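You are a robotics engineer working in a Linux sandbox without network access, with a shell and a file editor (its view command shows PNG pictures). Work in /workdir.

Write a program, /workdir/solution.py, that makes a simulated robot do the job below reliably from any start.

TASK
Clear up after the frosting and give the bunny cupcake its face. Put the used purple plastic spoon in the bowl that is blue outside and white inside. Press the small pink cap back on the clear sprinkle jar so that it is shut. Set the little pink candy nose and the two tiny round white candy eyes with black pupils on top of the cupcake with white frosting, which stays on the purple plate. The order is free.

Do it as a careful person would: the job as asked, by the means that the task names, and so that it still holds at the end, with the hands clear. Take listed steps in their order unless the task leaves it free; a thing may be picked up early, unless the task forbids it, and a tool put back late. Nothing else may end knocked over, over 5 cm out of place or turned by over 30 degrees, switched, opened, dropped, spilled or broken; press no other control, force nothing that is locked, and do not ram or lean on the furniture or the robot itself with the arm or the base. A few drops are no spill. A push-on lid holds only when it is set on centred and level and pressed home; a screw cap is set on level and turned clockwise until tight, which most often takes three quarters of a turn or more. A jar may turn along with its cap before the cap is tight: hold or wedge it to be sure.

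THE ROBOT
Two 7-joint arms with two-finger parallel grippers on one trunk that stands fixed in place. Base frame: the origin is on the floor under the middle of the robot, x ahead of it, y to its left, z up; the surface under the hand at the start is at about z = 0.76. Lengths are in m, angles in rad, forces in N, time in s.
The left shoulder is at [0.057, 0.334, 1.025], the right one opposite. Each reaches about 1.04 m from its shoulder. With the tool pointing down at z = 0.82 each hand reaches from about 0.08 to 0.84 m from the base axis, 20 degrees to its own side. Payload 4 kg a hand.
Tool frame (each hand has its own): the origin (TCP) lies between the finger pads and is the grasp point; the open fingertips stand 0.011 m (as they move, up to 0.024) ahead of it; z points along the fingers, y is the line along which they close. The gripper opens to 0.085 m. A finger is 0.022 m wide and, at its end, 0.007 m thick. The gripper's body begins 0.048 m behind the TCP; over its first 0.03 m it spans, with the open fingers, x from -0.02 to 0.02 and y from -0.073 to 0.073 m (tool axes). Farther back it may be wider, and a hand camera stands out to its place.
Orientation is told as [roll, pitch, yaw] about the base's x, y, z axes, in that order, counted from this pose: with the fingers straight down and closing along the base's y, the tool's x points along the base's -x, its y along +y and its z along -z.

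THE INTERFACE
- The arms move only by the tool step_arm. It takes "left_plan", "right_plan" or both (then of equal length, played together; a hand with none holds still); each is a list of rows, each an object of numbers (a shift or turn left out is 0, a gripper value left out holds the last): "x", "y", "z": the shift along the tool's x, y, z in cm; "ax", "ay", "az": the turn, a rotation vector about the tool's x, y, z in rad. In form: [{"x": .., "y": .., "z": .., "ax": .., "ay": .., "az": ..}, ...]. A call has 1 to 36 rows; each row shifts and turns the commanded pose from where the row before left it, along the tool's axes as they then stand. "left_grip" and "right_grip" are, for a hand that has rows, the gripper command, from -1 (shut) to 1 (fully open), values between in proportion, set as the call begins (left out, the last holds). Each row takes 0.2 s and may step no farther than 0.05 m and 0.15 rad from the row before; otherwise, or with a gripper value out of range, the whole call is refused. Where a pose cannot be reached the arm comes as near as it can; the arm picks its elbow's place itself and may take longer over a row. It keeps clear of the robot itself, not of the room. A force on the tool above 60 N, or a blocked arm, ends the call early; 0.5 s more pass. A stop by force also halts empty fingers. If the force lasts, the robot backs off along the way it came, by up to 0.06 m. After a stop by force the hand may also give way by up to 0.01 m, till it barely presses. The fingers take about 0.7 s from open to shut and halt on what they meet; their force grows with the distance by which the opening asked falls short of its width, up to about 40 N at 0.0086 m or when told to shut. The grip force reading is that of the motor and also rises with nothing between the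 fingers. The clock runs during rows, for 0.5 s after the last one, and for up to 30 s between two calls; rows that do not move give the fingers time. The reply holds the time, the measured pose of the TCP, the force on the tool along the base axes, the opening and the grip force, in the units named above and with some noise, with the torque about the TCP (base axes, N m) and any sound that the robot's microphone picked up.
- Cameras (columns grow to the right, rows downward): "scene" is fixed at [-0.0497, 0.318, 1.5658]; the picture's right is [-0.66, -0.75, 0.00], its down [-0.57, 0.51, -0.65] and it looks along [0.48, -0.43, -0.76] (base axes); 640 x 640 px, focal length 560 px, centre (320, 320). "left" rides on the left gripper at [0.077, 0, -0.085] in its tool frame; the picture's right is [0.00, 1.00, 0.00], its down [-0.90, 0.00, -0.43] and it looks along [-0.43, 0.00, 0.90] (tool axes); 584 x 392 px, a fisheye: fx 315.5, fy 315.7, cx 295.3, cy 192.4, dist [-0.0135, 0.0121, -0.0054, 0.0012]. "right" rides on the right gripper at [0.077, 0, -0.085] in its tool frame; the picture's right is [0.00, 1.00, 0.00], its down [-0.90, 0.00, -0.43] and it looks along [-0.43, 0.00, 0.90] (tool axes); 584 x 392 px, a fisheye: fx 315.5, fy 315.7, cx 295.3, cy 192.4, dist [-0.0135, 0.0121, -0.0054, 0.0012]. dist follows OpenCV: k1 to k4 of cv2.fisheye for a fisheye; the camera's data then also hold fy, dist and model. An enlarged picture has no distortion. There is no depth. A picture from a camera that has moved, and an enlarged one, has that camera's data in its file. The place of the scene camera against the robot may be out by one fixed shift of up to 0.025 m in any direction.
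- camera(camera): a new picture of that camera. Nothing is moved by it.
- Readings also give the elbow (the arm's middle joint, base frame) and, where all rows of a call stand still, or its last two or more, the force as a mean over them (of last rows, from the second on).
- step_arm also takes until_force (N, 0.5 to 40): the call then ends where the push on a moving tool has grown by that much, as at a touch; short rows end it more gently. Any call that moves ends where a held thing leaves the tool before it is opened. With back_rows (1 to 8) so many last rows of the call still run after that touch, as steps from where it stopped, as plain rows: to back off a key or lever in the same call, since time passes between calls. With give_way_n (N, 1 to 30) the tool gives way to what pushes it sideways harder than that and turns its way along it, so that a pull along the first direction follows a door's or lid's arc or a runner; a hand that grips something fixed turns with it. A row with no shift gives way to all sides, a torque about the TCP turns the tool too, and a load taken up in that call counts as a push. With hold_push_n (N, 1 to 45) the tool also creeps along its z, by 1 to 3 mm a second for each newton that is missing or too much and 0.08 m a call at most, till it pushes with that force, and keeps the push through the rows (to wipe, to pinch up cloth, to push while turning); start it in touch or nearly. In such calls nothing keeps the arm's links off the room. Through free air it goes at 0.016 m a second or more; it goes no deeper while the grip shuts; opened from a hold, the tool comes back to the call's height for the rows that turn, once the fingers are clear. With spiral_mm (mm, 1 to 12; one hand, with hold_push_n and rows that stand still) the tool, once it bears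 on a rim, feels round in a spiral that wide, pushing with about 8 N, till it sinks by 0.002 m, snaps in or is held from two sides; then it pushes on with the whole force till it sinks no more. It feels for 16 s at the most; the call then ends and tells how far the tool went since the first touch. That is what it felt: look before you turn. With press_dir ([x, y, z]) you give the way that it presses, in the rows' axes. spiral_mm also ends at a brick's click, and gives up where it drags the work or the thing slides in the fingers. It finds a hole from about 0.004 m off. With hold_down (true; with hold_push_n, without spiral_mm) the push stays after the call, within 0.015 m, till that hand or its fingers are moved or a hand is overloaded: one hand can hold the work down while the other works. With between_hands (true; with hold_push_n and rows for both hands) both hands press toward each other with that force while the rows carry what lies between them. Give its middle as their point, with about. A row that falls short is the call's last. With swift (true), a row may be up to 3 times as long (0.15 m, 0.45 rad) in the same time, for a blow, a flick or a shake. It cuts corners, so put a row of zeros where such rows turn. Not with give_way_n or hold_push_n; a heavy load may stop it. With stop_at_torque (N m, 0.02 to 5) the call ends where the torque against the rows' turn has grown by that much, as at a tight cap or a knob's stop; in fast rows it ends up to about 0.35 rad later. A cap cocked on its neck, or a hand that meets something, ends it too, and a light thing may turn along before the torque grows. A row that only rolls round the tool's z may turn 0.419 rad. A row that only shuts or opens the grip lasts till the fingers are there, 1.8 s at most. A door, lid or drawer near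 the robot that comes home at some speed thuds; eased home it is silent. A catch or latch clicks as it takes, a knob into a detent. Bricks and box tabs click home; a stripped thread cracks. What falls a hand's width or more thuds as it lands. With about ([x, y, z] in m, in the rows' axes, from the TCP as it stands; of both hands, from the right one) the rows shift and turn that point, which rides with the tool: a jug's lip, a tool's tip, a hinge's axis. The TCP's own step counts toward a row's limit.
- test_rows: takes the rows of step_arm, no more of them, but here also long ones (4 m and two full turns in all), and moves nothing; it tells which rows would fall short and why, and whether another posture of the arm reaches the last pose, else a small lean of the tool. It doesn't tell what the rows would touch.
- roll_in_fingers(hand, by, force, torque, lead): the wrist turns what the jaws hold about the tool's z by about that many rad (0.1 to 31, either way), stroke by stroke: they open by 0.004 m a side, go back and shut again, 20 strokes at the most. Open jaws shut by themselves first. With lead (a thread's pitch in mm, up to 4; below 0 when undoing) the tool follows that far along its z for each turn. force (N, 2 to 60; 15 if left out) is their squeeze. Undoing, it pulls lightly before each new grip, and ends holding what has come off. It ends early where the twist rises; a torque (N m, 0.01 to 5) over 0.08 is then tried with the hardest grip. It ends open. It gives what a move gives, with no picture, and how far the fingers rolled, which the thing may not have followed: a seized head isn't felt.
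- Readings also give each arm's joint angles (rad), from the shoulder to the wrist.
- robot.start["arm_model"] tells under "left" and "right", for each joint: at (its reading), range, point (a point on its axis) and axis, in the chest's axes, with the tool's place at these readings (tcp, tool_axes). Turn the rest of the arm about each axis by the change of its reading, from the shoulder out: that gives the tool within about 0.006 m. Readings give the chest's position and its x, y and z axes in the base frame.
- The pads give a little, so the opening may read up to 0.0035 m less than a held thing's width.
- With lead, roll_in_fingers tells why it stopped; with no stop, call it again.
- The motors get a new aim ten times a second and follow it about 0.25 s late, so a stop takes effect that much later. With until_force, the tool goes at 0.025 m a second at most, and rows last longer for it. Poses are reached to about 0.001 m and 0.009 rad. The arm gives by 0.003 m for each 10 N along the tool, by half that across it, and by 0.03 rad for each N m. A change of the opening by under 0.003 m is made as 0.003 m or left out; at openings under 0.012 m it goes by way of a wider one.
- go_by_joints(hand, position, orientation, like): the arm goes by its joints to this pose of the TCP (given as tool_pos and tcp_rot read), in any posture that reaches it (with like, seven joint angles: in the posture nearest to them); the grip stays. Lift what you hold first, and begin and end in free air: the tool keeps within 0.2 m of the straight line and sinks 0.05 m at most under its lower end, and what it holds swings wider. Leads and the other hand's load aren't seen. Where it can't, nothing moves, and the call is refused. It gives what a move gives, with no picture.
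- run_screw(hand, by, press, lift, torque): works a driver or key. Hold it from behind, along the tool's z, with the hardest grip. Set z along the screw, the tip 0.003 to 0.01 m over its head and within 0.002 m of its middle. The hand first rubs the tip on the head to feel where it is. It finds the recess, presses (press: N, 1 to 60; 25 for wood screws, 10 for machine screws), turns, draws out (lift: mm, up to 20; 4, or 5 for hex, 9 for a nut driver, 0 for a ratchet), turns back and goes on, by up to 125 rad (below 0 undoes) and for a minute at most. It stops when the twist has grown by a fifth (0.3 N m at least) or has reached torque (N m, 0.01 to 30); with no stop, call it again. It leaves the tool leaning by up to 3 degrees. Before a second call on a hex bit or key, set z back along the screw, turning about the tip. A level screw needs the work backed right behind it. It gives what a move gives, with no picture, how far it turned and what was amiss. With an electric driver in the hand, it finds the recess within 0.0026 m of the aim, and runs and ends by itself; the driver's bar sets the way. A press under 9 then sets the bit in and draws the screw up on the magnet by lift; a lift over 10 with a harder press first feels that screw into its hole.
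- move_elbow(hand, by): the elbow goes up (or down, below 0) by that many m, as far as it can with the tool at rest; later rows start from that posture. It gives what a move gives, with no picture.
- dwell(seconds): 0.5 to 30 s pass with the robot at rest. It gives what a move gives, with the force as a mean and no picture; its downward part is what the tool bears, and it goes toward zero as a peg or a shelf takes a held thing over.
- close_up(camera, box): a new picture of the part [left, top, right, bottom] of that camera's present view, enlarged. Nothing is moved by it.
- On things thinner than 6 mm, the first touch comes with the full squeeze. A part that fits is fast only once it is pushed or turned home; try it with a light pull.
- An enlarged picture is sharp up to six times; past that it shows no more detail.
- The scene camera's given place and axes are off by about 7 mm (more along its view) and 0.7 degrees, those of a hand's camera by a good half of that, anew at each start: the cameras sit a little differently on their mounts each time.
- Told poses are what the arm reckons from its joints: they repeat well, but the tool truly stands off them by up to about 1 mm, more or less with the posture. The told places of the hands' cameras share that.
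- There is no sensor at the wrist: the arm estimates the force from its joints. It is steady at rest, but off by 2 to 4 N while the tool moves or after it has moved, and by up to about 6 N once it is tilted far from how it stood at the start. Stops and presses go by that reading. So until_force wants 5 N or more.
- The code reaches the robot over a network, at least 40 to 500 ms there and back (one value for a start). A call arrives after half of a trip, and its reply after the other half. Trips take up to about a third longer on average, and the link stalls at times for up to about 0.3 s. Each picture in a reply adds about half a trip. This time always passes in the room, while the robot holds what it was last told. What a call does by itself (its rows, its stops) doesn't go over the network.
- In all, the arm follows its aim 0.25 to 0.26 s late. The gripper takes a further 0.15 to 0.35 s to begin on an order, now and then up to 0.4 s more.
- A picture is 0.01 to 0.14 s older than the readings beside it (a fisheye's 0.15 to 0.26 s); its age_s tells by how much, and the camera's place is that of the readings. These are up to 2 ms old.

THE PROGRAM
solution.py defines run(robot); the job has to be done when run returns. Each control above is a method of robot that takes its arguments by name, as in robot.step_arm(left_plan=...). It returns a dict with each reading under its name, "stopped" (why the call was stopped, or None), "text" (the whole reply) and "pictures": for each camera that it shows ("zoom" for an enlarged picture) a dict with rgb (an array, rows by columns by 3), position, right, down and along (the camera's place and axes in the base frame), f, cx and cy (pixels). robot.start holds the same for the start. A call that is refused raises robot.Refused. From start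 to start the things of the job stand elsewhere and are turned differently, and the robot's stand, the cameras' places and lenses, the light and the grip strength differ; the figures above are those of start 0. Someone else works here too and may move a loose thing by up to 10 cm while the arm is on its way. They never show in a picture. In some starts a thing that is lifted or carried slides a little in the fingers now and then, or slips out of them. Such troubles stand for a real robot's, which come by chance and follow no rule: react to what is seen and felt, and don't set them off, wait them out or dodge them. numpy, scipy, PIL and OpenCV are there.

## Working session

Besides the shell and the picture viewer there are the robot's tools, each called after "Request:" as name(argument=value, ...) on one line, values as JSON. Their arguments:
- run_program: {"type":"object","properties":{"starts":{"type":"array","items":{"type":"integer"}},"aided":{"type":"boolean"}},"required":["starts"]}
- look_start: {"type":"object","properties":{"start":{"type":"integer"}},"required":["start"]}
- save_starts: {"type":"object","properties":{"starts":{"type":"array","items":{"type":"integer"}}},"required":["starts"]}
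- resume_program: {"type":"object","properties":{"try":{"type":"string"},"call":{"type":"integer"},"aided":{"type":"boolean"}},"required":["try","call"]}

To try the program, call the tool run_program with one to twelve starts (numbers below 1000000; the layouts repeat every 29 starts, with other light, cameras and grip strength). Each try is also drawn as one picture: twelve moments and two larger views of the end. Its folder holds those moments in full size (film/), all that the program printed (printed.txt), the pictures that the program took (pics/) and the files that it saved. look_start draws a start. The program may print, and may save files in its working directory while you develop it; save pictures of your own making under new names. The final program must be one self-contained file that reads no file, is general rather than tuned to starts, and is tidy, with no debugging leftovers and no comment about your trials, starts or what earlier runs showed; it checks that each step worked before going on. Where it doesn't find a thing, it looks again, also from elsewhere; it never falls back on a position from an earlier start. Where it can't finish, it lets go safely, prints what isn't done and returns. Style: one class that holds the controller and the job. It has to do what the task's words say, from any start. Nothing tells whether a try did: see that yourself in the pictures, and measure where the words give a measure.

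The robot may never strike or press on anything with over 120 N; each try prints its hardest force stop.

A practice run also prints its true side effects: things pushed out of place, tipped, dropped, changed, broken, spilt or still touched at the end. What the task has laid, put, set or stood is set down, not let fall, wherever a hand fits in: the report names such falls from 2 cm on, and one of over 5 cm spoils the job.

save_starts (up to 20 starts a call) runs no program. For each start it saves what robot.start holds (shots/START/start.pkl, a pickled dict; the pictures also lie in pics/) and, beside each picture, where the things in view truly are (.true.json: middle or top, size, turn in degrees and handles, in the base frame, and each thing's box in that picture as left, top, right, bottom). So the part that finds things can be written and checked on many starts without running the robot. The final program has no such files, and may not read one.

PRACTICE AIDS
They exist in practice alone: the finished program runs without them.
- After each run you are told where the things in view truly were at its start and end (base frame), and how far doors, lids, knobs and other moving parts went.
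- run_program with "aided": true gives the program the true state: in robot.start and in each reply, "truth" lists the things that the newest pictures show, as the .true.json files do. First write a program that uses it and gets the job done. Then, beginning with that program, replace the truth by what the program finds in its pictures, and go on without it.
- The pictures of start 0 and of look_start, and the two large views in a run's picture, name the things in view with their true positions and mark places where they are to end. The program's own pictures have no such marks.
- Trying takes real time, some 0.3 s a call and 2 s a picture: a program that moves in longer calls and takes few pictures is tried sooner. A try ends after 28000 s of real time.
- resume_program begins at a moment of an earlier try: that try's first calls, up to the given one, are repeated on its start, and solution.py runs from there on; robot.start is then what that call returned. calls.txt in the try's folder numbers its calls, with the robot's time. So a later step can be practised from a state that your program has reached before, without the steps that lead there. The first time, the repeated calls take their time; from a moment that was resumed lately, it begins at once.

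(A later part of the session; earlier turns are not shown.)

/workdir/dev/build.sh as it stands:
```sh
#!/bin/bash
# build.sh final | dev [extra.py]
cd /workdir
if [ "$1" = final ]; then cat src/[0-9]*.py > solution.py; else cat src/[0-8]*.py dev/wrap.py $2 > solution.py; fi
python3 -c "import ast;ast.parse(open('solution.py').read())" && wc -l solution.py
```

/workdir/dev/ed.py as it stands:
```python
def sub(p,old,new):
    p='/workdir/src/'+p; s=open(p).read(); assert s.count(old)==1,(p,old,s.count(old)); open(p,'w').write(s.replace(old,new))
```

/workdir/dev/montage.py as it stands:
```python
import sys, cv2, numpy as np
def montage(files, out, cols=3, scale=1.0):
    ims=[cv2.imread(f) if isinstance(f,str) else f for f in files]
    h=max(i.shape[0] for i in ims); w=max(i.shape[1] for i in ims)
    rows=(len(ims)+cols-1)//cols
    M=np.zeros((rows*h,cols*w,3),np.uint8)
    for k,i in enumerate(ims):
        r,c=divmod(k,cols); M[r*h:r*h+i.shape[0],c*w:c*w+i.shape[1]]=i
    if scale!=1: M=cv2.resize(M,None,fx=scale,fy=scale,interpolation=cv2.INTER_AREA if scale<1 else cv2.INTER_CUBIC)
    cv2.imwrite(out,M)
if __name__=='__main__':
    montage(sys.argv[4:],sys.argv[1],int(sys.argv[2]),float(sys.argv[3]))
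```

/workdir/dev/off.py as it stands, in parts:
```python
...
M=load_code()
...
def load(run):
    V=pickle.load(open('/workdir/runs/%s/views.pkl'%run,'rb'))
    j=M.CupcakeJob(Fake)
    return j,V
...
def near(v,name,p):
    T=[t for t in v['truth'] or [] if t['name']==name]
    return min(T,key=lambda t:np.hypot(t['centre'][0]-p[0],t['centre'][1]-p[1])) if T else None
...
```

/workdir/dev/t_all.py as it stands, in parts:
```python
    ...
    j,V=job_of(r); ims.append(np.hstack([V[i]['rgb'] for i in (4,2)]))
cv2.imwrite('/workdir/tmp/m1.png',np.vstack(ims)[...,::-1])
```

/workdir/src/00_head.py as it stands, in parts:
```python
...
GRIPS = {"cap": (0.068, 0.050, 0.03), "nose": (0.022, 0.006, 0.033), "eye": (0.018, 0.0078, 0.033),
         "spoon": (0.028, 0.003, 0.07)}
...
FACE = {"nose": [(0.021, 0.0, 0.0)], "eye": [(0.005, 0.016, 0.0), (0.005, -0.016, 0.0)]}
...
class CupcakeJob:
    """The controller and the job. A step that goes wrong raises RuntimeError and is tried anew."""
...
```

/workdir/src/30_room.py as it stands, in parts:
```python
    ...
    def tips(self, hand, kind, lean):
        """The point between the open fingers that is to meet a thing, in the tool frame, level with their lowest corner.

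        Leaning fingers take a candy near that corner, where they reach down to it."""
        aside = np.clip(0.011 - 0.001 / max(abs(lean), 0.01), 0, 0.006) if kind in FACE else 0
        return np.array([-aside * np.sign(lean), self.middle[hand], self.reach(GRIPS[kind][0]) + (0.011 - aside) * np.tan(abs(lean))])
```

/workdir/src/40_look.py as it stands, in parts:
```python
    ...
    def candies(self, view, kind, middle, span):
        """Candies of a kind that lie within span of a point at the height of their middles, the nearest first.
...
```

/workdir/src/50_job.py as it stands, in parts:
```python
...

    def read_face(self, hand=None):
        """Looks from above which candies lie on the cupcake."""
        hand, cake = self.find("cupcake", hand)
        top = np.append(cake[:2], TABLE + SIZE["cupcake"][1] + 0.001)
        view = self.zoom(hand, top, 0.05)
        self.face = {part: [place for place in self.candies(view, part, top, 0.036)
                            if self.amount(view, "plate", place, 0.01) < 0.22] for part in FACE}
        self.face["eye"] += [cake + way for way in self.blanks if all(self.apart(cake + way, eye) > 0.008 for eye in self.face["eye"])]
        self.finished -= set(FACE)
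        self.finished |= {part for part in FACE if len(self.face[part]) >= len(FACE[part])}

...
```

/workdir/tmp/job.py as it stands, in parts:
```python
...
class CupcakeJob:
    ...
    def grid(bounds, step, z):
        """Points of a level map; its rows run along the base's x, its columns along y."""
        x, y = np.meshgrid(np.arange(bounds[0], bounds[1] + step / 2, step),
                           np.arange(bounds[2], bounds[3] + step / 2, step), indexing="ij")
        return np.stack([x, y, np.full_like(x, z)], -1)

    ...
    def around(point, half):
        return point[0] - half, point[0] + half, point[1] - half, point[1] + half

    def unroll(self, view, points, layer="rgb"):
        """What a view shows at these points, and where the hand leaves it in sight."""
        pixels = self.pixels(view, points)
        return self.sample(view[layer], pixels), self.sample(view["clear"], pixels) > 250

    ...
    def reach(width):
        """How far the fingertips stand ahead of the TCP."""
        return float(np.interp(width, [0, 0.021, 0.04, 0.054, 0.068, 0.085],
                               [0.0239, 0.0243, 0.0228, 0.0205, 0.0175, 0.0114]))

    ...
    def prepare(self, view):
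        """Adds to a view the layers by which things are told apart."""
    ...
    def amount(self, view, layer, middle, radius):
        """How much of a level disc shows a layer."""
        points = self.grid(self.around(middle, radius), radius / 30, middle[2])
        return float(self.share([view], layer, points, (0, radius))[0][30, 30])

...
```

Request:
run_program(starts=[63,69], aided=true)

```text
start 63: the program ran to its end; ended at 286 s after 168 calls; force stops 0; side effects: none; picture: runs/030_start63/film.png
truly, at the start (base frame, m): plastic spoon middle [0.487, -0.32, 0.766], turned 39.0 degrees; cereal bowl middle [0.489, -0.153, 0.794], turned -98.0 degrees; sprinkle jar middle [0.469, 0.398, 0.812], turned 113.0 degrees; candy nose middle [0.58, 0.053, 0.762], turned 8.0 degrees; frosted cupcake middle [0.352, 0.063, 0.789]; candy eye middle [0.476, 0.183, 0.762], turned -87.0 degrees; golden syrup bottle flip lid middle [0.62, 0.5, 0.931], turned to -0.0 degrees (shut 0.0, open 150.0); jar cap middle [0.43, 0.24, 0.765], turned 90.0 degrees; golden syrup bottle middle [0.62, 0.5, 0.843], turned 110.0 degrees; sugar bunny ear middle [0.392, 0.005, 0.765], turned 114.0 degrees; liquorice whisker middle [0.328, 0.001, 0.764], turned 150.0 degrees; sugar bunny ear middle [0.404, 0.032, 0.765], turned 98.0 degrees; plastic plate middle [0.35, 0.044, 0.77], turned 93.0 degrees; plastic spoon middle [0.41, 0.519, 0.766], turned -174.0 degrees; liquorice whisker middle [0.295, 0.05, 0.764], turned 90.0 degrees; ramekin middle [0.725, 0.445, 0.783], turned 90.0 degrees
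truly, at the end (base frame, m): plastic spoon middle [0.487, -0.32, 0.766], turned 39.0 degrees; cereal bowl middle [0.489, -0.153, 0.794], turned -98.0 degrees; sprinkle jar middle [0.469, 0.398, 0.812], turned 113.0 degrees; candy nose middle [0.58, 0.053, 0.762], turned 8.0 degrees; frosted cupcake middle [0.352, 0.063, 0.789]; candy eye middle [0.476, 0.183, 0.762], turned -87.0 degrees; candy eye middle [0.376, 0.185, 0.762], turned 40.0 degrees; jar cap middle [0.43, 0.24, 0.765], turned 90.0 degrees; plastic plate middle [0.35, 0.044, 0.77], turned 93.0 degrees; sugar bunny ear middle [0.404, 0.032, 0.765], turned 98.0 degrees; liquorice whisker middle [0.295, 0.05, 0.764], turned 90.0 degrees; liquorice whisker middle [0.316, 0.026, 0.764], turned 120.0 degrees; sugar bunny ear middle [0.392, 0.005, 0.765], turned 114.0 degrees; liquorice whisker middle [0.328, 0.001, 0.764], turned 150.0 degrees; plastic spoon middle [0.41, 0.519, 0.766], turned -174.0 degrees; sponge middle [0.735, 0.089, 0.776]
truly, parts that move: golden syrup bottle flip lid turns from 0 (shut) to 150 (open) degrees: -0 at the start, -0 to -0 on the way, -0 at the end; turntable platter turns from 0 (shut) to 360 (open) degrees: 0 at the start, 0 to 0 on the way, 0 at the end
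0.28 0.006  0.1/0.1 0.4/0.6 gone; ERR[eye] mm [-1.8  0.6] z 0.795 tilt 0
0.28 0.0085  0.4/0.2 gone; ERR[eye] mm [ 0.1 -1.2] z 0.795 tilt 1
0.13 0.0033  0.1/0.0 1.4/1.0 gone; ERR[eye] mm [-0.7 -0.2] z 0.795 tilt 2
0.13 0.007  0.0/0.1 1.7/1.4 gone; ERR[eye] mm [-0.3 -1.1] z 0.795 tilt 2
0.2 0.008  0.5/0.7 gone; ERR[eye] mm [-1.1 -0.4] z 0.795 tilt 1
0.28 0.0085  0.1/0.0 0.8/1.2 gone; ERR[eye] mm [-1.2 -1.2] z 0.795 tilt 0
0.13 0.007  0.1/0.1 2.0/2.7 gone; ERR[eye] mm [-0.8 -1.8] z 0.795 tilt 0

start 69: the program ran to its end; ended at 345 s after 174 calls; force stops 0; side effects: none; picture: runs/030_start69/film.png
truly, at the start (base frame, m): plastic spoon middle [0.475, -0.588, 0.766], turned -163.0 degrees; cereal bowl middle [0.515, -0.329, 0.794], turned 90.0 degrees; sprinkle jar middle [0.544, 0.045, 0.812], turned -154.0 degrees; candy nose middle [0.63, -0.128, 0.762], turned 135.0 degrees; frosted cupcake middle [0.352, -0.16, 0.789]; candy eye middle [0.673, -0.011, 0.762], turned 46.0 degrees; candy eye middle [0.538, -0.128, 0.762], turned 83.0 degrees; turntable platter middle [0.665, -0.53, 0.823], turned to 0.0 degrees (shut 0.0, open 360.0); cake turntable middle [0.665, -0.53, 0.786], turned 90.0 degrees; sugar bunny ear middle [0.392, -0.218, 0.765], turned 114.0 degrees; sugar bunny ear middle [0.404, -0.191, 0.765], turned 98.0 degrees; liquorice whisker middle [0.328, -0.222, 0.764], turned 150.0 degrees; sugar bunny ear middle [0.698, -0.357, 0.765], turned -100.0 degrees; plastic plate middle [0.695, -0.319, 0.77], turned 86.0 degrees; plastic plate middle [0.35, -0.179, 0.77], turned 93.0 degrees; liquorice whisker middle [0.316, -0.197, 0.764], turned 120.0 degrees
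truly, at the end (base frame, m): plastic spoon middle [0.475, -0.588, 0.766], turned -163.0 degrees; cereal bowl middle [0.515, -0.329, 0.794], turned 90.0 degrees; sprinkle jar middle [0.544, 0.045, 0.812], turned -154.0 degrees; candy nose middle [0.63, -0.128, 0.762], turned 135.0 degrees; frosted cupcake middle [0.352, -0.16, 0.789]; candy eye middle [0.673, -0.011, 0.762], turned 46.0 degrees; candy eye middle [0.543, -0.127, 0.762], turned 80.0 degrees; sugar bunny ear middle [0.404, -0.191, 0.765], turned 98.0 degrees; sugar bunny ear middle [0.392, -0.218, 0.765], turned 114.0 degrees; sponge middle [0.735, -0.134, 0.776]; plastic plate middle [0.35, -0.179, 0.77], turned 93.0 degrees; liquorice whisker middle [0.328, -0.222, 0.764], turned 150.0 degrees; liquorice whisker middle [0.316, -0.197, 0.764], turned 120.0 degrees; sugar bunny ear middle [0.728, -0.277, 0.765], turned 130.0 degrees; plastic plate middle [0.695, -0.319, 0.77], turned 86.0 degrees; plain cupcake in a blue case middle [0.39, 0.554, 0.801]
truly, parts that move: turntable platter turns from 0 (shut) to 360 (open) degrees: 0 at the start, 0 to 0 on the way, 0 at the end; golden syrup bottle flip lid turns from 0 (shut) to 150 (open) degrees: -0 at the start, -0 to -0 on the way, -0 at the end
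0.28 0.006  0.1/0.0 0.2/0.1 0.1/0.0 0.0/0.0 0.2/0.3 gone; ERR[eye] mm [-1.1  1. ] z 0.794 tilt 0
0.28 0.0085  0.0/0.1 0.5/0.0 gone; ERR[eye] mm [-1.5  0.3] z 0.795 tilt 0
0.13 0.0033  0.5/0.4 gone; ERR[eye] mm [-0.9  0.7] z 0.795 tilt 0
0.13 0.007  0.1/0.0 1.9/1.4 gone; ERR[eye] mm [-1.8  0.6] z 0.795 tilt 0
0.2 0.008  1.3/0.7 gone; ERR[eye] mm [-1.4 -0.1] z 0.795 tilt 0
0.28 0.0085  0.5/0.6 gone; ERR[eye] mm [-0.7  0.6] z 0.795 tilt 1
0.13 0.007  0.0/0.1 1.6/0.9 gone; ERR[eye] mm [-1.9  1.5] z 0.795 tilt 1
```

```bash
cd /workdir/dev; python3 - <<'EOF'
from ed import sub
sub('30_room.py','''        aside = np.clip(0.011 - 0.001 / max(abs(lean), 0.01), 0, 0.006) if kind in FACE else 0
        return np.array([-aside * np.sign(lean), self.middle[hand], self.reach(GRIPS[kind][0]) + (0.011 - aside) * np.tan(abs(lean))])
''','''        aside = np.clip(0.011 - 0.0007 / max(abs(lean), 0.01), 0, {"eye": 0.008, "nose": 0.006}.get(kind, 0))
        ahead = self.reach(GRIPS[kind][0]) + (0.011 - aside) * np.tan(abs(lean))
        return np.array([-aside * np.sign(lean), self.middle[hand], ahead])
''')
EOF
./build.sh dev
```

```text
1338 solution.py
```

Request:
run_program(starts=[70,71,72,73,74,75,76,91,99,103,1172,1178], aided=true)

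```text
start 70: the program ran to its end; ended at 411 s after 216 calls; force stops 0; side effects: none; picture: runs/031_start70/film.png
truly, at the start (base frame, m): plastic spoon middle [0.437, -0.433, 0.766], turned -29.0 degrees; cereal bowl middle [0.381, -0.28, 0.794], turned -179.0 degrees; sprinkle jar middle [0.766, 0.168, 0.812], turned -121.0 degrees; candy nose middle [0.562, -0.085, 0.762], turned 59.0 degrees; frosted cupcake middle [0.352, -0.075, 0.789]; candy eye middle [0.477, -0.196, 0.762], turned 143.0 degrees; candy eye middle [0.483, 0.031, 0.762], turned 174.0 degrees; jar cap middle [0.43, 0.19, 0.765], turned 90.0 degrees; golden syrup bottle flip lid middle [0.62, 0.45, 0.931], turned to -0.0 degrees (shut 0.0, open 150.0); golden syrup bottle middle [0.62, 0.45, 0.843], turned 110.0 degrees; plastic spoon middle [0.41, 0.381, 0.766], turned -174.0 degrees; sugar bunny ear middle [0.392, -0.133, 0.765], turned 114.0 degrees; sugar bunny ear middle [0.404, -0.106, 0.765], turned 98.0 degrees; liquorice whisker middle [0.328, -0.137, 0.764], turned 150.0 degrees; turntable platter middle [0.665, -0.48, 0.823], turned to 0.0 degrees (shut 0.0, open 360.0); plastic plate middle [0.35, -0.094, 0.77], turned 93.0 degrees
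truly, at the end (base frame, m): plastic spoon middle [0.376, -0.254, 0.808], turned -77.0 degrees; cereal bowl middle [0.381, -0.28, 0.794], turned -179.0 degrees; sprinkle jar middle [0.768, 0.166, 0.812], turned -122.0 degrees; candy nose middle [0.365, -0.09, 0.811], turned 76.0 degrees; frosted cupcake middle [0.343, -0.096, 0.789]; candy eye middle [0.345, -0.082, 0.812], turned 81.0 degrees; candy eye middle [0.35, -0.109, 0.813], turned -99.0 degrees; plastic spoon middle [0.41, 0.381, 0.766], turned -174.0 degrees; golden syrup bottle middle [0.62, 0.45, 0.843], turned 110.0 degrees; cooling rack middle [0.5, 0.64, 0.769], turned -180.0 degrees; plain cupcake in a pink case middle [0.499, 0.68, 0.801]; turntable platter middle [0.665, -0.48, 0.823], turned to 0.0 degrees (shut 0.0, open 360.0); cake turntable middle [0.665, -0.48, 0.786], turned 90.0 degrees; liquorice whisker middle [0.328, -0.137, 0.764], turned 150.0 degrees; sugar bunny ear middle [0.392, -0.133, 0.765], turned 114.0 degrees
truly, parts that move: golden syrup bottle flip lid turns from 0 (shut) to 150 (open) degrees: -0 at the start, -0 to -0 on the way, -0 at the end; turntable platter turns from 0 (shut) to 360 (open) degrees: 0 at the start, 0 to 0 on the way, 0 at the end
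At the eye: the eye is not seen on the cupcake

start 71: the program ran to its end; ended at 336 s after 151 calls; force stops 0; side effects: none; picture: runs/031_start71/film.png
truly, at the start (base frame, m): plastic spoon middle [0.317, -0.291, 0.766], turned 163.0 degrees; cereal bowl middle [0.519, -0.25, 0.794], turned 90.0 degrees; sprinkle jar middle [0.742, 0.074, 0.812], turned 91.0 degrees; candy nose middle [0.564, -0.085, 0.762], turned 53.0 degrees; frosted cupcake middle [0.356, -0.081, 0.789]; golden syrup bottle flip lid middle [0.57, 0.4, 0.931], turned to -0.0 degrees (shut 0.0, open 150.0); jar cap middle [0.38, 0.14, 0.765], turned 90.0 degrees; sugar bunny ear middle [0.396, -0.139, 0.765], turned 114.0 degrees; sugar bunny ear middle [0.408, -0.112, 0.765], turned 98.0 degrees; liquorice whisker middle [0.332, -0.143, 0.764], turned 150.0 degrees; plastic plate middle [0.354, -0.1, 0.77], turned 93.0 degrees; liquorice whisker middle [0.32, -0.118, 0.764], turned 120.0 degrees; golden syrup bottle middle [0.57, 0.4, 0.843], turned 110.0 degrees; plastic plate middle [0.699, -0.24, 0.77], turned 86.0 degrees; sugar bunny ear middle [0.702, -0.278, 0.765], turned -100.0 degrees; plastic spoon middle [0.414, 0.375, 0.766], turned -174.0 degrees
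truly, at the end (base frame, m): plastic spoon middle [0.546, -0.254, 0.808], turned 167.0 degrees; cereal bowl middle [0.519, -0.25, 0.794], turned 90.0 degrees; sprinkle jar middle [0.745, 0.071, 0.812], turned 91.0 degrees; candy nose middle [0.378, -0.08, 0.811], turned 54.0 degrees; frosted cupcake middle [0.356, -0.081, 0.789]; candy eye middle [0.361, -0.098, 0.813], turned -19.0 degrees; candy eye middle [0.362, -0.065, 0.812], turned 173.0 degrees; golden syrup bottle flip lid middle [0.57, 0.4, 0.931], turned to -0.0 degrees (shut 0.0, open 150.0); plain cupcake in a blue case middle [0.34, 0.555, 0.801]; plain cupcake in a pink case middle [0.449, 0.63, 0.801]; plastic spoon middle [0.414, 0.375, 0.766], turned -174.0 degrees; cooling rack middle [0.45, 0.59, 0.769], turned -180.0 degrees; golden syrup bottle middle [0.57, 0.4, 0.843], turned 110.0 degrees; plain cupcake in a yellow case middle [0.559, 0.551, 0.802]; turntable platter middle [0.615, -0.53, 0.823], turned to 0.0 degrees (shut 0.0, open 360.0); ramekin middle [0.675, 0.345, 0.783], turned 90.0 degrees
truly, parts that move: golden syrup bottle flip lid turns from 0 (shut) to 150 (open) degrees: -0 at the start, -0 to -0 on the way, -0 at the end; turntable platter turns from 0 (shut) to 360 (open) degrees: 0 at the start, 0 to 0 on the way, 0 at the end

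start 72: the program ran to its end; ended at 350 s after 185 calls; force stops 0; side effects: none; picture: runs/031_start72/film.png
truly, at the start (base frame, m): plastic spoon middle [0.42, -0.361, 0.766], turned 66.0 degrees; cereal bowl middle [0.478, -0.146, 0.794], turned -3.0 degrees; sprinkle jar middle [0.511, 0.387, 0.812], turned 15.0 degrees; candy nose middle [0.493, 0.025, 0.762], turned 166.0 degrees; frosted cupcake middle [0.352, 0.065, 0.789]; golden syrup bottle flip lid middle [0.62, 0.5, 0.931], turned to -0.0 degrees (shut 0.0, open 150.0); jar cap middle [0.43, 0.24, 0.765], turned 90.0 degrees; golden syrup bottle middle [0.62, 0.5, 0.843], turned 110.0 degrees; plastic spoon middle [0.41, 0.521, 0.766], turned -174.0 degrees; sugar bunny ear middle [0.392, 0.007, 0.765], turned 114.0 degrees; liquorice whisker middle [0.328, 0.003, 0.764], turned 150.0 degrees; sugar bunny ear middle [0.404, 0.034, 0.765], turned 98.0 degrees; plastic plate middle [0.35, 0.046, 0.77], turned 93.0 degrees; liquorice whisker middle [0.295, 0.052, 0.764], turned 90.0 degrees; ramekin middle [0.725, 0.445, 0.783], turned 90.0 degrees; sponge middle [0.735, 0.091, 0.776]
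truly, at the end (base frame, m): plastic spoon middle [0.485, -0.171, 0.808], turned 110.0 degrees; cereal bowl middle [0.478, -0.146, 0.794], turned -3.0 degrees; sprinkle jar middle [0.514, 0.393, 0.812], turned 15.0 degrees; candy nose middle [0.376, 0.065, 0.811], turned 167.0 degrees; frosted cupcake middle [0.352, 0.065, 0.789]; candy eye middle [0.357, 0.081, 0.812], turned 72.0 degrees; candy eye middle [0.358, 0.048, 0.813], turned -76.0 degrees; jar cap middle [0.514, 0.393, 0.861], turned 104.0 degrees; plastic spoon middle [0.41, 0.521, 0.766], turned -174.0 degrees; golden syrup bottle flip lid middle [0.62, 0.5, 0.931], turned to -0.0 degrees (shut 0.0, open 150.0); plain cupcake in a blue case middle [0.389, 0.655, 0.801]; golden syrup bottle middle [0.62, 0.5, 0.843], turned 110.0 degrees; cooling rack middle [0.5, 0.69, 0.769], turned -180.0 degrees; plain cupcake in a pink case middle [0.499, 0.73, 0.801]; turntable platter middle [0.665, -0.43, 0.823], turned to 0.0 degrees (shut 0.0, open 360.0); plain cupcake in a yellow case middle [0.609, 0.651, 0.802]
truly, parts that move: golden syrup bottle flip lid turns from 0 (shut) to 150 (open) degrees: -0 at the start, -0 to -0 on the way, -0 at the end; turntable platter turns from 0 (shut) to 360 (open) degrees: 0 at the start, 0 to 0 on the way, 0 at the end
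At the cap: the cap does not sit right in the fingers
At the nose: the nose is not seen on the cupcake

start 73: the program ran to its end; ended at 355 s after 170 calls; force stops 0; side effects: none; picture: runs/031_start73/film.png
truly, at the start (base frame, m): plastic spoon middle [0.393, -0.498, 0.766], turned 89.0 degrees; cereal bowl middle [0.515, -0.272, 0.794], turned 90.0 degrees; sprinkle jar middle [0.601, 0.212, 0.812], turned -38.0 degrees; candy nose middle [0.703, 0.074, 0.762], turned 135.0 degrees; frosted cupcake middle [0.352, -0.103, 0.789]; candy eye middle [0.612, -0.001, 0.762], turned -129.0 degrees; candy eye middle [0.546, -0.019, 0.762], turned 151.0 degrees; sugar bunny ear middle [0.392, -0.161, 0.765], turned 114.0 degrees; sugar bunny ear middle [0.404, -0.134, 0.765], turned 98.0 degrees; jar cap middle [0.43, 0.19, 0.765], turned 90.0 degrees; liquorice whisker middle [0.328, -0.165, 0.764], turned 150.0 degrees; plastic plate middle [0.35, -0.122, 0.77], turned 93.0 degrees; liquorice whisker middle [0.316, -0.14, 0.764], turned 120.0 degrees; plastic plate middle [0.695, -0.262, 0.77], turned 86.0 degrees; sugar bunny ear middle [0.698, -0.3, 0.765], turned -100.0 degrees; liquorice whisker middle [0.296, -0.116, 0.764], turned 90.0 degrees
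truly, at the end (base frame, m): plastic spoon middle [0.518, -0.299, 0.807], turned 96.0 degrees; cereal bowl middle [0.515, -0.272, 0.794], turned 90.0 degrees; sprinkle jar middle [0.602, 0.206, 0.812], turned -39.0 degrees; candy nose middle [0.375, -0.102, 0.811], turned 133.0 degrees; frosted cupcake middle [0.352, -0.103, 0.789]; candy eye middle [0.359, -0.086, 0.812], turned 175.0 degrees; candy eye middle [0.356, -0.119, 0.812], turned -178.0 degrees; plastic spoon middle [0.41, 0.353, 0.766], turned -174.0 degrees; cooling rack middle [0.5, 0.64, 0.769], turned -180.0 degrees; turntable platter middle [0.665, -0.48, 0.823], turned to 0.0 degrees (shut 0.0, open 360.0); cake turntable middle [0.665, -0.48, 0.786], turned 90.0 degrees; jar cap middle [0.602, 0.206, 0.861], turned 107.0 degrees; liquorice whisker middle [0.328, -0.165, 0.764], turned 150.0 degrees; sugar bunny ear middle [0.392, -0.161, 0.765], turned 114.0 degrees; liquorice whisker middle [0.316, -0.14, 0.764], turned 120.0 degrees; sugar bunny ear middle [0.404, -0.134, 0.765], turned 98.0 degrees
truly, parts that move: golden syrup bottle flip lid turns from 0 (shut) to 150 (open) degrees: -0 at the start, -0 to -0 on the way, -0 at the end; turntable platter turns from 0 (shut) to 360 (open) degrees: 0 at the start, 0 to 0 on the way, 0 at the end
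At the eye: the eye has been moved

start 74: the program ran to its end; ended at 470 s after 237 calls; force stops 0; side effects: none; picture: runs/031_start74/film.png
truly, at the start (base frame, m): plastic spoon middle [0.336, -0.234, 0.766], turned -114.0 degrees; cereal bowl middle [0.592, -0.2, 0.794], turned 90.0 degrees; sprinkle jar middle [0.736, 0.17, 0.812], turned 46.0 degrees; candy nose middle [0.596, 0.145, 0.762], turned -97.0 degrees; frosted cupcake middle [0.429, -0.031, 0.789]; candy eye middle [0.722, 0.071, 0.762], turned 130.0 degrees; candy eye middle [0.701, 0.239, 0.762], turned -119.0 degrees; liquorice whisker middle [0.405, -0.093, 0.764], turned 150.0 degrees; sugar bunny ear middle [0.469, -0.089, 0.765], turned 114.0 degrees; liquorice whisker middle [0.393, -0.068, 0.764], turned 120.0 degrees; plastic plate middle [0.427, -0.05, 0.77], turned 93.0 degrees; sugar bunny ear middle [0.481, -0.062, 0.765], turned 98.0 degrees; jar cap middle [0.43, 0.19, 0.765], turned 90.0 degrees; golden syrup bottle flip lid middle [0.62, 0.45, 0.931], turned to -0.0 degrees (shut 0.0, open 150.0); plastic spoon middle [0.487, 0.425, 0.766], turned -174.0 degrees; golden syrup bottle middle [0.62, 0.45, 0.843], turned 110.0 degrees
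truly, at the end (base frame, m): plastic spoon middle [0.603, -0.173, 0.806], turned -115.0 degrees; cereal bowl middle [0.592, -0.2, 0.794], turned 90.0 degrees; sprinkle jar middle [0.741, 0.169, 0.812], turned 48.0 degrees; candy nose middle [0.453, -0.031, 0.811], turned -100.0 degrees; frosted cupcake middle [0.429, -0.031, 0.789]; candy eye middle [0.435, -0.015, 0.812], turned 103.0 degrees; candy eye middle [0.434, -0.047, 0.812], turned -162.0 degrees; plastic spoon middle [0.487, 0.425, 0.766], turned -174.0 degrees; golden syrup bottle middle [0.62, 0.45, 0.843], turned 110.0 degrees; cooling rack middle [0.5, 0.64, 0.769], turned -180.0 degrees; turntable platter middle [0.665, -0.48, 0.823], turned to 0.0 degrees (shut 0.0, open 360.0); cake turntable middle [0.665, -0.48, 0.786], turned 90.0 degrees
truly, parts that move: golden syrup bottle flip lid turns from 0 (shut) to 150 (open) degrees: -0 at the start, -0 to -0 on the way, -0 at the end; turntable platter turns from 0 (shut) to 360 (open) degrees: 0 at the start, 0 to 0 on the way, 0 at the end
At the nose: the nose is not seen on the cupcake
At the eye: the eye has been moved
At the nose: the nose was not found
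At the nose: the nose was not found
At the nose: the nose was not found
At the nose: the nose was not found
Not done: the nose is not on the cupcake

start 75: the program ran to its end; ended at 718 s after 355 calls; force stops 0; side effects: none; picture: runs/031_start75/film.png
truly, at the start (base frame, m): plastic spoon middle [0.463, -0.346, 0.766], turned -103.0 degrees; cereal bowl middle [0.597, -0.2, 0.794], turned 90.0 degrees; sprinkle jar middle [0.584, 0.215, 0.812], turned -30.0 degrees; candy nose middle [0.613, 0.141, 0.762], turned 43.0 degrees; frosted cupcake middle [0.434, -0.031, 0.789]; candy eye middle [0.724, 0.139, 0.762], turned -69.0 degrees; candy eye middle [0.665, 0.233, 0.762], turned 130.0 degrees; sugar bunny ear middle [0.474, -0.089, 0.765], turned 114.0 degrees; plastic plate middle [0.432, -0.05, 0.77], turned 93.0 degrees; sugar bunny ear middle [0.486, -0.062, 0.765], turned 98.0 degrees; jar cap middle [0.48, 0.19, 0.765], turned 90.0 degrees; liquorice whisker middle [0.377, -0.044, 0.764], turned 90.0 degrees; golden syrup bottle flip lid middle [0.67, 0.45, 0.931], turned to -0.0 degrees (shut 0.0, open 150.0); plastic spoon middle [0.492, 0.425, 0.766], turned -174.0 degrees
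truly, at the end (base frame, m): plastic spoon middle [0.604, -0.173, 0.807], turned -103.0 degrees; cereal bowl middle [0.597, -0.2, 0.794], turned 90.0 degrees; sprinkle jar middle [0.587, 0.213, 0.812], turned -30.0 degrees; candy nose middle [0.458, -0.031, 0.81], turned 35.0 degrees; frosted cupcake middle [0.434, -0.031, 0.789]; candy eye middle [0.441, -0.048, 0.813], turned -167.0 degrees; candy eye middle [0.442, -0.015, 0.812], turned 100.0 degrees; plain cupcake in a blue case middle [0.44, 0.604, 0.801]; plastic spoon middle [0.492, 0.425, 0.766], turned -174.0 degrees; golden syrup bottle flip lid middle [0.67, 0.45, 0.931], turned to -0.0 degrees (shut 0.0, open 150.0); cooling rack middle [0.55, 0.64, 0.769], turned 180.0 degrees; plain cupcake in a pink case middle [0.55, 0.68, 0.801]; golden syrup bottle middle [0.67, 0.45, 0.843], turned 110.0 degrees; jar cap middle [0.587, 0.213, 0.861], turned 90.0 degrees; turntable platter middle [0.715, -0.48, 0.823], turned to 0.0 degrees (shut 0.0, open 360.0); cake turntable middle [0.715, -0.48, 0.786], turned 90.0 degrees
truly, parts that move: golden syrup bottle flip lid turns from 0 (shut) to 150 (open) degrees: -0 at the start, -0 to -0 on the way, -0 at the end; turntable platter turns from 0 (shut) to 360 (open) degrees: 0 at the start, 0 to 0 on the way, 0 at the end
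At the nose: the nose was not found
At the nose: the nose is not seen on the cupcake
At the nose: the nose was not found
At the nose: the nose was not found
At the nose: the nose was not found
Not done: the nose is not on the cupcake

start 76: the program ran to its end; ended at 324 s after 176 calls; force stops 0; side effects: none; picture: runs/031_start76/film.png
truly, at the start (base frame, m): plastic spoon middle [0.419, -0.435, 0.766], turned -56.0 degrees; cereal bowl middle [0.565, -0.248, 0.794], turned -172.0 degrees; sprinkle jar middle [0.648, 0.114, 0.812], turned -117.0 degrees; candy nose middle [0.651, -0.041, 0.762], turned 64.0 degrees; frosted cupcake middle [0.424, -0.031, 0.789]; candy eye middle [0.687, 0.001, 0.762], turned 132.0 degrees; candy eye middle [0.545, -0.051, 0.762], turned -156.0 degrees; jar cap middle [0.43, 0.19, 0.765], turned 90.0 degrees; liquorice whisker middle [0.4, -0.093, 0.764], turned 150.0 degrees; sugar bunny ear middle [0.464, -0.089, 0.765], turned 114.0 degrees; plastic plate middle [0.422, -0.05, 0.77], turned 93.0 degrees; liquorice whisker middle [0.388, -0.068, 0.764], turned 120.0 degrees; sugar bunny ear middle [0.476, -0.062, 0.765], turned 98.0 degrees; golden syrup bottle flip lid middle [0.62, 0.45, 0.931], turned to -0.0 degrees (shut 0.0, open 150.0); plastic spoon middle [0.482, 0.425, 0.766], turned -174.0 degrees; golden syrup bottle middle [0.62, 0.45, 0.843], turned 110.0 degrees
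truly, at the end (base frame, m): plastic spoon middle [0.573, -0.22, 0.806], turned -106.0 degrees; cereal bowl middle [0.565, -0.248, 0.794], turned -172.0 degrees; sprinkle jar middle [0.651, 0.11, 0.812], turned -119.0 degrees; candy nose middle [0.447, -0.03, 0.811], turned 64.0 degrees; frosted cupcake middle [0.424, -0.031, 0.789]; candy eye middle [0.43, -0.049, 0.813], turned 35.0 degrees; candy eye middle [0.43, -0.016, 0.812], turned 134.0 degrees; plastic spoon middle [0.482, 0.425, 0.766], turned -174.0 degrees; cooling rack middle [0.5, 0.64, 0.769], turned -180.0 degrees; plain cupcake in a pink case middle [0.499, 0.68, 0.801]; turntable platter middle [0.665, -0.48, 0.823], turned to 0.0 degrees (shut 0.0, open 360.0); cake turntable middle [0.665, -0.48, 0.786], turned 90.0 degrees
truly, parts that move: golden syrup bottle flip lid turns from 0 (shut) to 150 (open) degrees: -0 at the start, -0 to -0 on the way, -0 at the end; turntable platter turns from 0 (shut) to 360 (open) degrees: 0 at the start, 0 to 0 on the way, 0 at the end
At the cap: stopped in row 6 (left hand): the held thing left the tool; the commanded pose is now the measured one

start 91: the program ran to its end; ended at 389 s after 161 calls; force stops 0; side effects: none; picture: runs/031_start91/film.png
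truly, at the start (base frame, m): plastic spoon middle [0.353, -0.277, 0.766], turned -125.0 degrees; cereal bowl middle [0.544, -0.2, 0.794], turned 90.0 degrees; sprinkle jar middle [0.648, 0.265, 0.812], turned -85.0 degrees; candy nose middle [0.614, 0.208, 0.762], turned 3.0 degrees; frosted cupcake middle [0.381, -0.031, 0.789]; golden syrup bottle flip lid middle [0.57, 0.45, 0.931], turned to -0.0 degrees (shut 0.0, open 150.0); sugar bunny ear middle [0.421, -0.089, 0.765], turned 114.0 degrees; sugar bunny ear middle [0.433, -0.062, 0.765], turned 98.0 degrees; golden syrup bottle middle [0.57, 0.45, 0.843], turned 110.0 degrees; plastic plate middle [0.379, -0.05, 0.77], turned 93.0 degrees; liquorice whisker middle [0.357, -0.093, 0.764], turned 150.0 degrees; liquorice whisker middle [0.345, -0.068, 0.764], turned 120.0 degrees; jar cap middle [0.38, 0.19, 0.765], turned 90.0 degrees; liquorice whisker middle [0.324, -0.044, 0.764], turned 90.0 degrees; plastic spoon middle [0.439, 0.425, 0.766], turned -174.0 degrees; ramekin middle [0.675, 0.395, 0.783], turned 90.0 degrees
truly, at the end (base frame, m): plastic spoon middle [0.56, -0.177, 0.806], turned -126.0 degrees; cereal bowl middle [0.544, -0.2, 0.794], turned 90.0 degrees; sprinkle jar middle [0.649, 0.26, 0.812], turned -86.0 degrees; candy nose middle [0.406, -0.032, 0.81], turned 5.0 degrees; frosted cupcake middle [0.381, -0.031, 0.789]; candy eye middle [0.385, -0.046, 0.812], turned -129.0 degrees; candy eye middle [0.387, -0.015, 0.812], turned -178.0 degrees; golden syrup bottle flip lid middle [0.57, 0.45, 0.931], turned to -0.0 degrees (shut 0.0, open 150.0); plain cupcake in a blue case middle [0.34, 0.605, 0.801]; plastic spoon middle [0.439, 0.425, 0.766], turned -174.0 degrees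; golden syrup bottle middle [0.57, 0.45, 0.843], turned 110.0 degrees; cooling rack middle [0.45, 0.64, 0.769], turned -180.0 degrees; plain cupcake in a pink case middle [0.449, 0.68, 0.801]; plain cupcake in a yellow case middle [0.559, 0.601, 0.802]; turntable platter middle [0.615, -0.48, 0.823], turned to 0.0 degrees (shut 0.0, open 360.0); jar cap middle [0.649, 0.26, 0.861], turned 91.0 degrees
truly, parts that move: golden syrup bottle flip lid turns from 0 (shut) to 150 (open) degrees: -0 at the start, -0 to -0 on the way, -0 at the end; turntable platter turns from 0 (shut) to 360 (open) degrees: 0 at the start, 0 to 0 on the way, 0 at the end
At the eye: the eye has been moved

start 99: the program ran to its end; ended at 816 s after 355 calls; force stops 0; side effects: none; picture: runs/031_start99/film.png
truly, at the start (base frame, m): plastic spoon middle [0.437, -0.433, 0.766], turned -29.0 degrees; cereal bowl middle [0.381, -0.28, 0.794], turned -179.0 degrees; sprinkle jar middle [0.766, 0.168, 0.812], turned -121.0 degrees; candy nose middle [0.562, -0.085, 0.762], turned 59.0 degrees; frosted cupcake middle [0.352, -0.075, 0.789]; jar cap middle [0.43, 0.19, 0.765], turned 90.0 degrees; sugar bunny ear middle [0.392, -0.133, 0.765], turned 114.0 degrees; sugar bunny ear middle [0.404, -0.106, 0.765], turned 98.0 degrees; liquorice whisker middle [0.328, -0.137, 0.764], turned 150.0 degrees; plastic plate middle [0.35, -0.094, 0.77], turned 93.0 degrees; turntable platter middle [0.665, -0.48, 0.823], turned to 0.0 degrees (shut 0.0, open 360.0); liquorice whisker middle [0.316, -0.112, 0.764], turned 120.0 degrees; plastic plate middle [0.695, -0.234, 0.77], turned 86.0 degrees; sugar bunny ear middle [0.698, -0.272, 0.765], turned -100.0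 degrees; golden syrup bottle flip lid middle [0.62, 0.45, 0.931], turned to -0.0 degrees (shut 0.0, open 150.0); plastic spoon middle [0.41, 0.381, 0.766], turned -174.0 degrees
truly, at the end (base frame, m): plastic spoon middle [0.375, -0.252, 0.806], turned -78.0 degrees; cereal bowl middle [0.381, -0.28, 0.794], turned -179.0 degrees; sprinkle jar middle [0.77, 0.168, 0.812], turned -122.0 degrees; candy nose middle [0.631, -0.158, 0.762], turned 163.0 degrees; frosted cupcake middle [0.352, -0.075, 0.789]; candy eye middle [0.359, -0.06, 0.812], turned 23.0 degrees; candy eye middle [0.359, -0.091, 0.813], turned 174.0 degrees; plastic spoon middle [0.41, 0.381, 0.766], turned -174.0 degrees; turntable platter middle [0.665, -0.48, 0.823], turned to 0.0 degrees (shut 0.0, open 360.0); cake turntable middle [0.665, -0.48, 0.786], turned 90.0 degrees; liquorice whisker middle [0.328, -0.137, 0.764], turned 150.0 degrees; sugar bunny ear middle [0.392, -0.133, 0.765], turned 114.0 degrees
truly, parts that move: turntable platter turns from 0 (shut) to 360 (open) degrees: 0 at the start, 0 to 0 on the way, 0 at the end; golden syrup bottle flip lid turns from 0 (shut) to 150 (open) degrees: -0 at the start, -0 to -0 on the way, -0 at the end
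At the cap: stopped in row 12 (left hand): the held thing left the tool; the commanded pose is now the measured one
At the nose: the nose has been moved
At the nose: stopped in row 6 (right hand): the held thing left the tool; the commanded pose is now the measured one
At the nose: the nose was not found
At the nose: the nose was not found
At the nose: the nose was not found
At the nose: the nose was not found
Not done: the nose is not on the cupcake

start 103: the program ran to its end; ended at 541 s after 239 calls; force stops 0; side effects: none; picture: runs/031_start103/film.png
truly, at the start (base frame, m): plastic spoon middle [0.336, -0.234, 0.766], turned -114.0 degrees; cereal bowl middle [0.592, -0.2, 0.794], turned 90.0 degrees; sprinkle jar middle [0.736, 0.17, 0.812], turned 46.0 degrees; candy nose middle [0.596, 0.145, 0.762], turned -97.0 degrees; frosted cupcake middle [0.429, -0.031, 0.789]; candy eye middle [0.722, 0.071, 0.762], turned 130.0 degrees; candy eye middle [0.701, 0.239, 0.762], turned -119.0 degrees; jar cap middle [0.43, 0.19, 0.765], turned 90.0 degrees; sugar bunny ear middle [0.469, -0.089, 0.765], turned 114.0 degrees; liquorice whisker middle [0.405, -0.093, 0.764], turned 150.0 degrees; plastic plate middle [0.427, -0.05, 0.77], turned 93.0 degrees; sugar bunny ear middle [0.481, -0.062, 0.765], turned 98.0 degrees; golden syrup bottle flip lid middle [0.62, 0.45, 0.931], turned to -0.0 degrees (shut 0.0, open 150.0); plastic spoon middle [0.487, 0.425, 0.766], turned -174.0 degrees; golden syrup bottle middle [0.62, 0.45, 0.843], turned 110.0 degrees
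truly, at the end (base frame, m): plastic spoon middle [0.602, -0.174, 0.806], turned -114.0 degrees; cereal bowl middle [0.592, -0.2, 0.794], turned 90.0 degrees; sprinkle jar middle [0.735, 0.166, 0.812], turned 47.0 degrees; candy nose middle [0.45, -0.032, 0.811], turned -101.0 degrees; frosted cupcake middle [0.429, -0.031, 0.789]; candy eye middle [0.435, -0.049, 0.813], turned 67.0 degrees; candy eye middle [0.435, -0.015, 0.812], turned 114.0 degrees; plastic spoon middle [0.487, 0.425, 0.766], turned -174.0 degrees; golden syrup bottle middle [0.62, 0.45, 0.843], turned 110.0 degrees; turntable platter middle [0.665, -0.48, 0.823], turned to 0.0 degrees (shut 0.0, open 360.0); cake turntable middle [0.665, -0.48, 0.786], turned 90.0 degrees
truly, parts that move: golden syrup bottle flip lid turns from 0 (shut) to 150 (open) degrees: -0 at the start, -0 to -0 on the way, -0 at the end; turntable platter turns from 0 (shut) to 360 (open) degrees: 0 at the start, 0 to 0 on the way, 0 at the end
At the nose: the nose is not seen on the cupcake
At the nose: the nose was not found
At the nose: the nose was not found
At the nose: the nose was not found
At the nose: the nose was not found
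Not done: the nose is not on the cupcake

start 1172: the program ran to its end; ended at 1043 s after 491 calls; force stops 0; side effects: none; picture: runs/031_start1172/film.png
truly, at the start (base frame, m): plastic spoon middle [0.437, -0.433, 0.766], turned -29.0 degrees; cereal bowl middle [0.381, -0.28, 0.794], turned -179.0 degrees; sprinkle jar middle [0.766, 0.168, 0.812], turned -121.0 degrees; candy nose middle [0.562, -0.085, 0.762], turned 59.0 degrees; frosted cupcake middle [0.352, -0.075, 0.789]; candy eye middle [0.477, -0.196, 0.762], turned 143.0 degrees; candy eye middle [0.483, 0.031, 0.762], turned 174.0 degrees; sugar bunny ear middle [0.392, -0.133, 0.765], turned 114.0 degrees; sugar bunny ear middle [0.404, -0.106, 0.765], turned 98.0 degrees; liquorice whisker middle [0.328, -0.137, 0.764], turned 150.0 degrees; plastic plate middle [0.35, -0.094, 0.77], turned 93.0 degrees; plastic plate middle [0.695, -0.234, 0.77], turned 86.0 degrees; jar cap middle [0.43, 0.19, 0.765], turned 90.0 degrees; sugar bunny ear middle [0.698, -0.272, 0.765], turned -100.0 degrees; liquorice whisker middle [0.316, -0.112, 0.764], turned 120.0 degrees; sugar bunny ear middle [0.728, -0.192, 0.765], turned 130.0 degrees
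truly, at the end (base frame, m): plastic spoon middle [0.376, -0.252, 0.807], turned -77.0 degrees; cereal bowl middle [0.381, -0.28, 0.794], turned -179.0 degrees; sprinkle jar middle [0.773, 0.166, 0.812], turned -120.0 degrees; candy nose middle [0.375, -0.074, 0.811], turned 64.0 degrees; frosted cupcake middle [0.352, -0.075, 0.789]; candy eye middle [0.357, -0.058, 0.812], turned 69.0 degrees; candy eye middle [0.359, -0.092, 0.813], turned 145.0 degrees; golden syrup bottle flip lid middle [0.62, 0.45, 0.931], turned to -0.0 degrees (shut 0.0, open 150.0); plastic spoon middle [0.41, 0.381, 0.766], turned -174.0 degrees; golden syrup bottle middle [0.62, 0.45, 0.843], turned 110.0 degrees; cooling rack middle [0.5, 0.64, 0.769], turned -180.0 degrees; plain cupcake in a pink case middle [0.499, 0.68, 0.801]; plain cupcake in a yellow case middle [0.609, 0.601, 0.802]; turntable platter middle [0.665, -0.48, 0.823], turned to 0.0 degrees (shut 0.0, open 360.0); cake turntable middle [0.665, -0.48, 0.786], turned 90.0 degrees; liquorice whisker middle [0.328, -0.137, 0.764], turned 150.0 degrees
truly, parts that move: golden syrup bottle flip lid turns from 0 (shut) to 150 (open) degrees: -0 at the start, -0 to -0 on the way, -0 at the end; turntable platter turns from 0 (shut) to 360 (open) degrees: 0 at the start, 0 to 0 on the way, 0 at the end
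At the cap: the cap did not meet the jar
At the cap: the cap did not meet the jar
At the cap: the cap did not meet the jar
At the cap: the cap is not between the fingers
At the nose: the nose is not seen on the cupcake
At the nose: the nose was not found
At the eye: the eye stays on the table
At the nose: the nose was not found
At the nose: the nose was not found
At the nose: the nose was not found

start 1178: the program ran to its end; ended at 417 s after 223 calls; force stops 0; side effects: none; picture: runs/031_start1178/film.png
truly, at the start (base frame, m): plastic spoon middle [0.419, -0.435, 0.766], turned -56.0 degrees; cereal bowl middle [0.565, -0.248, 0.794], turned -172.0 degrees; sprinkle jar middle [0.648, 0.114, 0.812], turned -117.0 degrees; candy nose middle [0.651, -0.041, 0.762], turned 64.0 degrees; frosted cupcake middle [0.424, -0.031, 0.789]; candy eye middle [0.687, 0.001, 0.762], turned 132.0 degrees; candy eye middle [0.545, -0.051, 0.762], turned -156.0 degrees; jar cap middle [0.43, 0.19, 0.765], turned 90.0 degrees; liquorice whisker middle [0.4, -0.093, 0.764], turned 150.0 degrees; sugar bunny ear middle [0.464, -0.089, 0.765], turned 114.0 degrees; liquorice whisker middle [0.388, -0.068, 0.764], turned 120.0 degrees; plastic plate middle [0.422, -0.05, 0.77], turned 93.0 degrees; sugar bunny ear middle [0.476, -0.062, 0.765], turned 98.0 degrees; liquorice whisker middle [0.367, -0.044, 0.764], turned 90.0 degrees; golden syrup bottle flip lid middle [0.62, 0.45, 0.931], turned to -0.0 degrees (shut 0.0, open 150.0); plastic spoon middle [0.482, 0.425, 0.766], turned -174.0 degrees
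truly, at the end (base frame, m): plastic spoon middle [0.562, -0.222, 0.808], turned -82.0 degrees; cereal bowl middle [0.565, -0.248, 0.794], turned -172.0 degrees; sprinkle jar middle [0.649, 0.11, 0.812], turned -118.0 degrees; candy nose middle [0.449, -0.028, 0.811], turned 66.0 degrees; frosted cupcake middle [0.427, -0.029, 0.789]; candy eye middle [0.434, -0.013, 0.812], turned 115.0 degrees; candy eye middle [0.433, -0.045, 0.813], turned -73.0 degrees; plain cupcake in a blue case middle [0.39, 0.605, 0.801]; plastic spoon middle [0.482, 0.425, 0.766], turned -174.0 degrees; golden syrup bottle middle [0.62, 0.45, 0.843], turned 110.0 degrees; cooling rack middle [0.5, 0.64, 0.769], turned -180.0 degrees; plain cupcake in a pink case middle [0.499, 0.68, 0.801]; plain cupcake in a yellow case middle [0.609, 0.601, 0.802]; turntable platter middle [0.665, -0.48, 0.823], turned to 0.0 degrees (shut 0.0, open 360.0); cake turntable middle [0.665, -0.48, 0.786], turned 90.0 degrees
truly, parts that move: golden syrup bottle flip lid turns from 0 (shut) to 150 (open) degrees: -0 at the start, -0 to -0 on the way, -0 at the end; turntable platter turns from 0 (shut) to 360 (open) degrees: 0 at the start, 0 to 0 on the way, 0 at the end
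At the nose: the nose is not seen on the cupcake
At the eye: the eye is not seen on the cupcake
At the eye: the eye has been moved
At the eye: the eye has been moved
```

```bash
cd /workdir/dev; cat > t_nose.py <<'EOF'
from off import *
import os
ims=[]
for run in sys.argv[1:]:
    D=pickle.load(open('/workdir/runs/%s/views.pkl'%run,'rb'))
    j=M.CupcakeJob(Fake); j.mount,j.gain=D['mount'],D['gain']; n=0
    for i,v in enumerate(D['views']):
        if v['tag'].endswith('read_face') and 'dist' not in v:
            cake=near(v,'frosted cupcake',[0,0]); t=near(v,'candy nose',[0,0])
            if t is None or t['centre'][2]<0.8 or n>=2: continue
            n+=1
            v=j.prepare(dict(v)); c=np.array(t['centre'])
            f=j.candies(v,'nose',np.append(cake['centre'][:2],0.812),0.036)
            rgb,_=j.unroll(v,j.grid(j.around(c,0.016),0.00016,c[2]))
            mid=np.median(rgb[85:115,85:115].reshape(-1,3),0)*j.gain[v['hand']]/255
            hsv=cv2.cvtColor(np.float32([[np.minimum(mid,j.gain[v['hand']].min())]]),cv2.COLOR_RGB2HSV)[0,0]
            print(run,i,len(f),np.round(hsv,2),np.median(rgb[85:115,85:115].reshape(-1,3),0),np.round(j.gain[v['hand']],2),[round(j.amount(v,'plate',p,0.01),2) for p in f])
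            im=np.ascontiguousarray(rgb[...,::-1]); cv2.putText(im,'%s:%d %d'%(run[9:],i,len(f)),(2,14),0,0.5,(255,0,0),1); ims.append(im)
while len(ims)%6: ims.append(0*ims[0])
cv2.imwrite('/workdir/tmp/m1.png',np.vstack([np.hstack(ims[k:k+6]) for k in range(0,len(ims),6)]))
EOF
python3 t_nose.py 031_start{72,74,75,103,1172,1178,70,71,73}
```

```text
031_start72 37 0 [3.e+02 9.e-02 9.e-01] [255. 214. 203.] [0.9  0.98 1.15] []
031_start72 39 1 [3.4698e+02 2.9000e-01 8.8000e-01] [250. 162. 150.] [0.9  0.98 1.15] [-0.0]
031_start74 30 0 [3.2912e+02 1.1000e-01 8.9000e-01] [255. 205. 188.] [0.89 0.99 1.15] []
031_start74 32 1 [3.3509e+02 1.3000e-01 8.5000e-01] [244. 193. 173.] [0.89 0.98 1.16] [-0.0]
031_start75 70 0 [300.01   0.     0.89] [255. 228. 209.] [0.89 1.   1.15] []
031_start75 72 1 [3.459e+02 1.400e-01 8.400e-01] [241. 185. 168.] [0.89 1.   1.14] [-0.0]
031_start103 29 0 [3.2297e+02 8.0000e-02 8.7000e-01] [255. 204. 183.] [0.87 1.   1.18] []
031_start103 31 1 [3.4529e+02 1.4000e-01 8.4000e-01] [220. 189. 183.] [0.98 0.98 1.05] [0.0]
031_start1172 56 0 [0.  0.  0.9] [255. 253. 228.] [0.9  0.98 1.14] []
031_start1172 58 0 [0.  0.  0.9] [255. 255. 241.] [0.9  0.98 1.14] []
031_start1178 28 0 [0.   0.   0.89] [255. 255. 254.] [0.89 0.99 1.15] []
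031_start1178 30 1 [1.41 0.4  0.82] [234. 128. 108.] [0.89 0.99 1.15] [-0.0]
031_start70 29 1 [3.5595e+02 2.8000e-01 8.5000e-01] [244. 155. 139.] [0.89 1.   1.15] [-0.0]
031_start70 37 1 [3.5557e+02 2.7000e-01 8.8000e-01] [254. 165. 148.] [0.89 1.   1.15] [-0.0]
031_start71 29 1 [3.5884e+02 3.0000e-01 9.2000e-01] [252. 163. 152.] [0.93 1.   1.08] [-0.0]
031_start71 36 1 [3.5662e+02 1.7000e-01 9.4000e-01] [254. 201. 188.] [0.95 0.99 1.07] [-0.0]
031_start73 29 1 [3.25 0.28 0.89] [244. 164. 152.] [0.93 1.01 1.07] [0.0]
031_start73 42 1 [3.5855e+02 2.5000e-01 9.7000e-01] [255. 189. 177.] [0.97 0.98 1.06] [-0.0]
```

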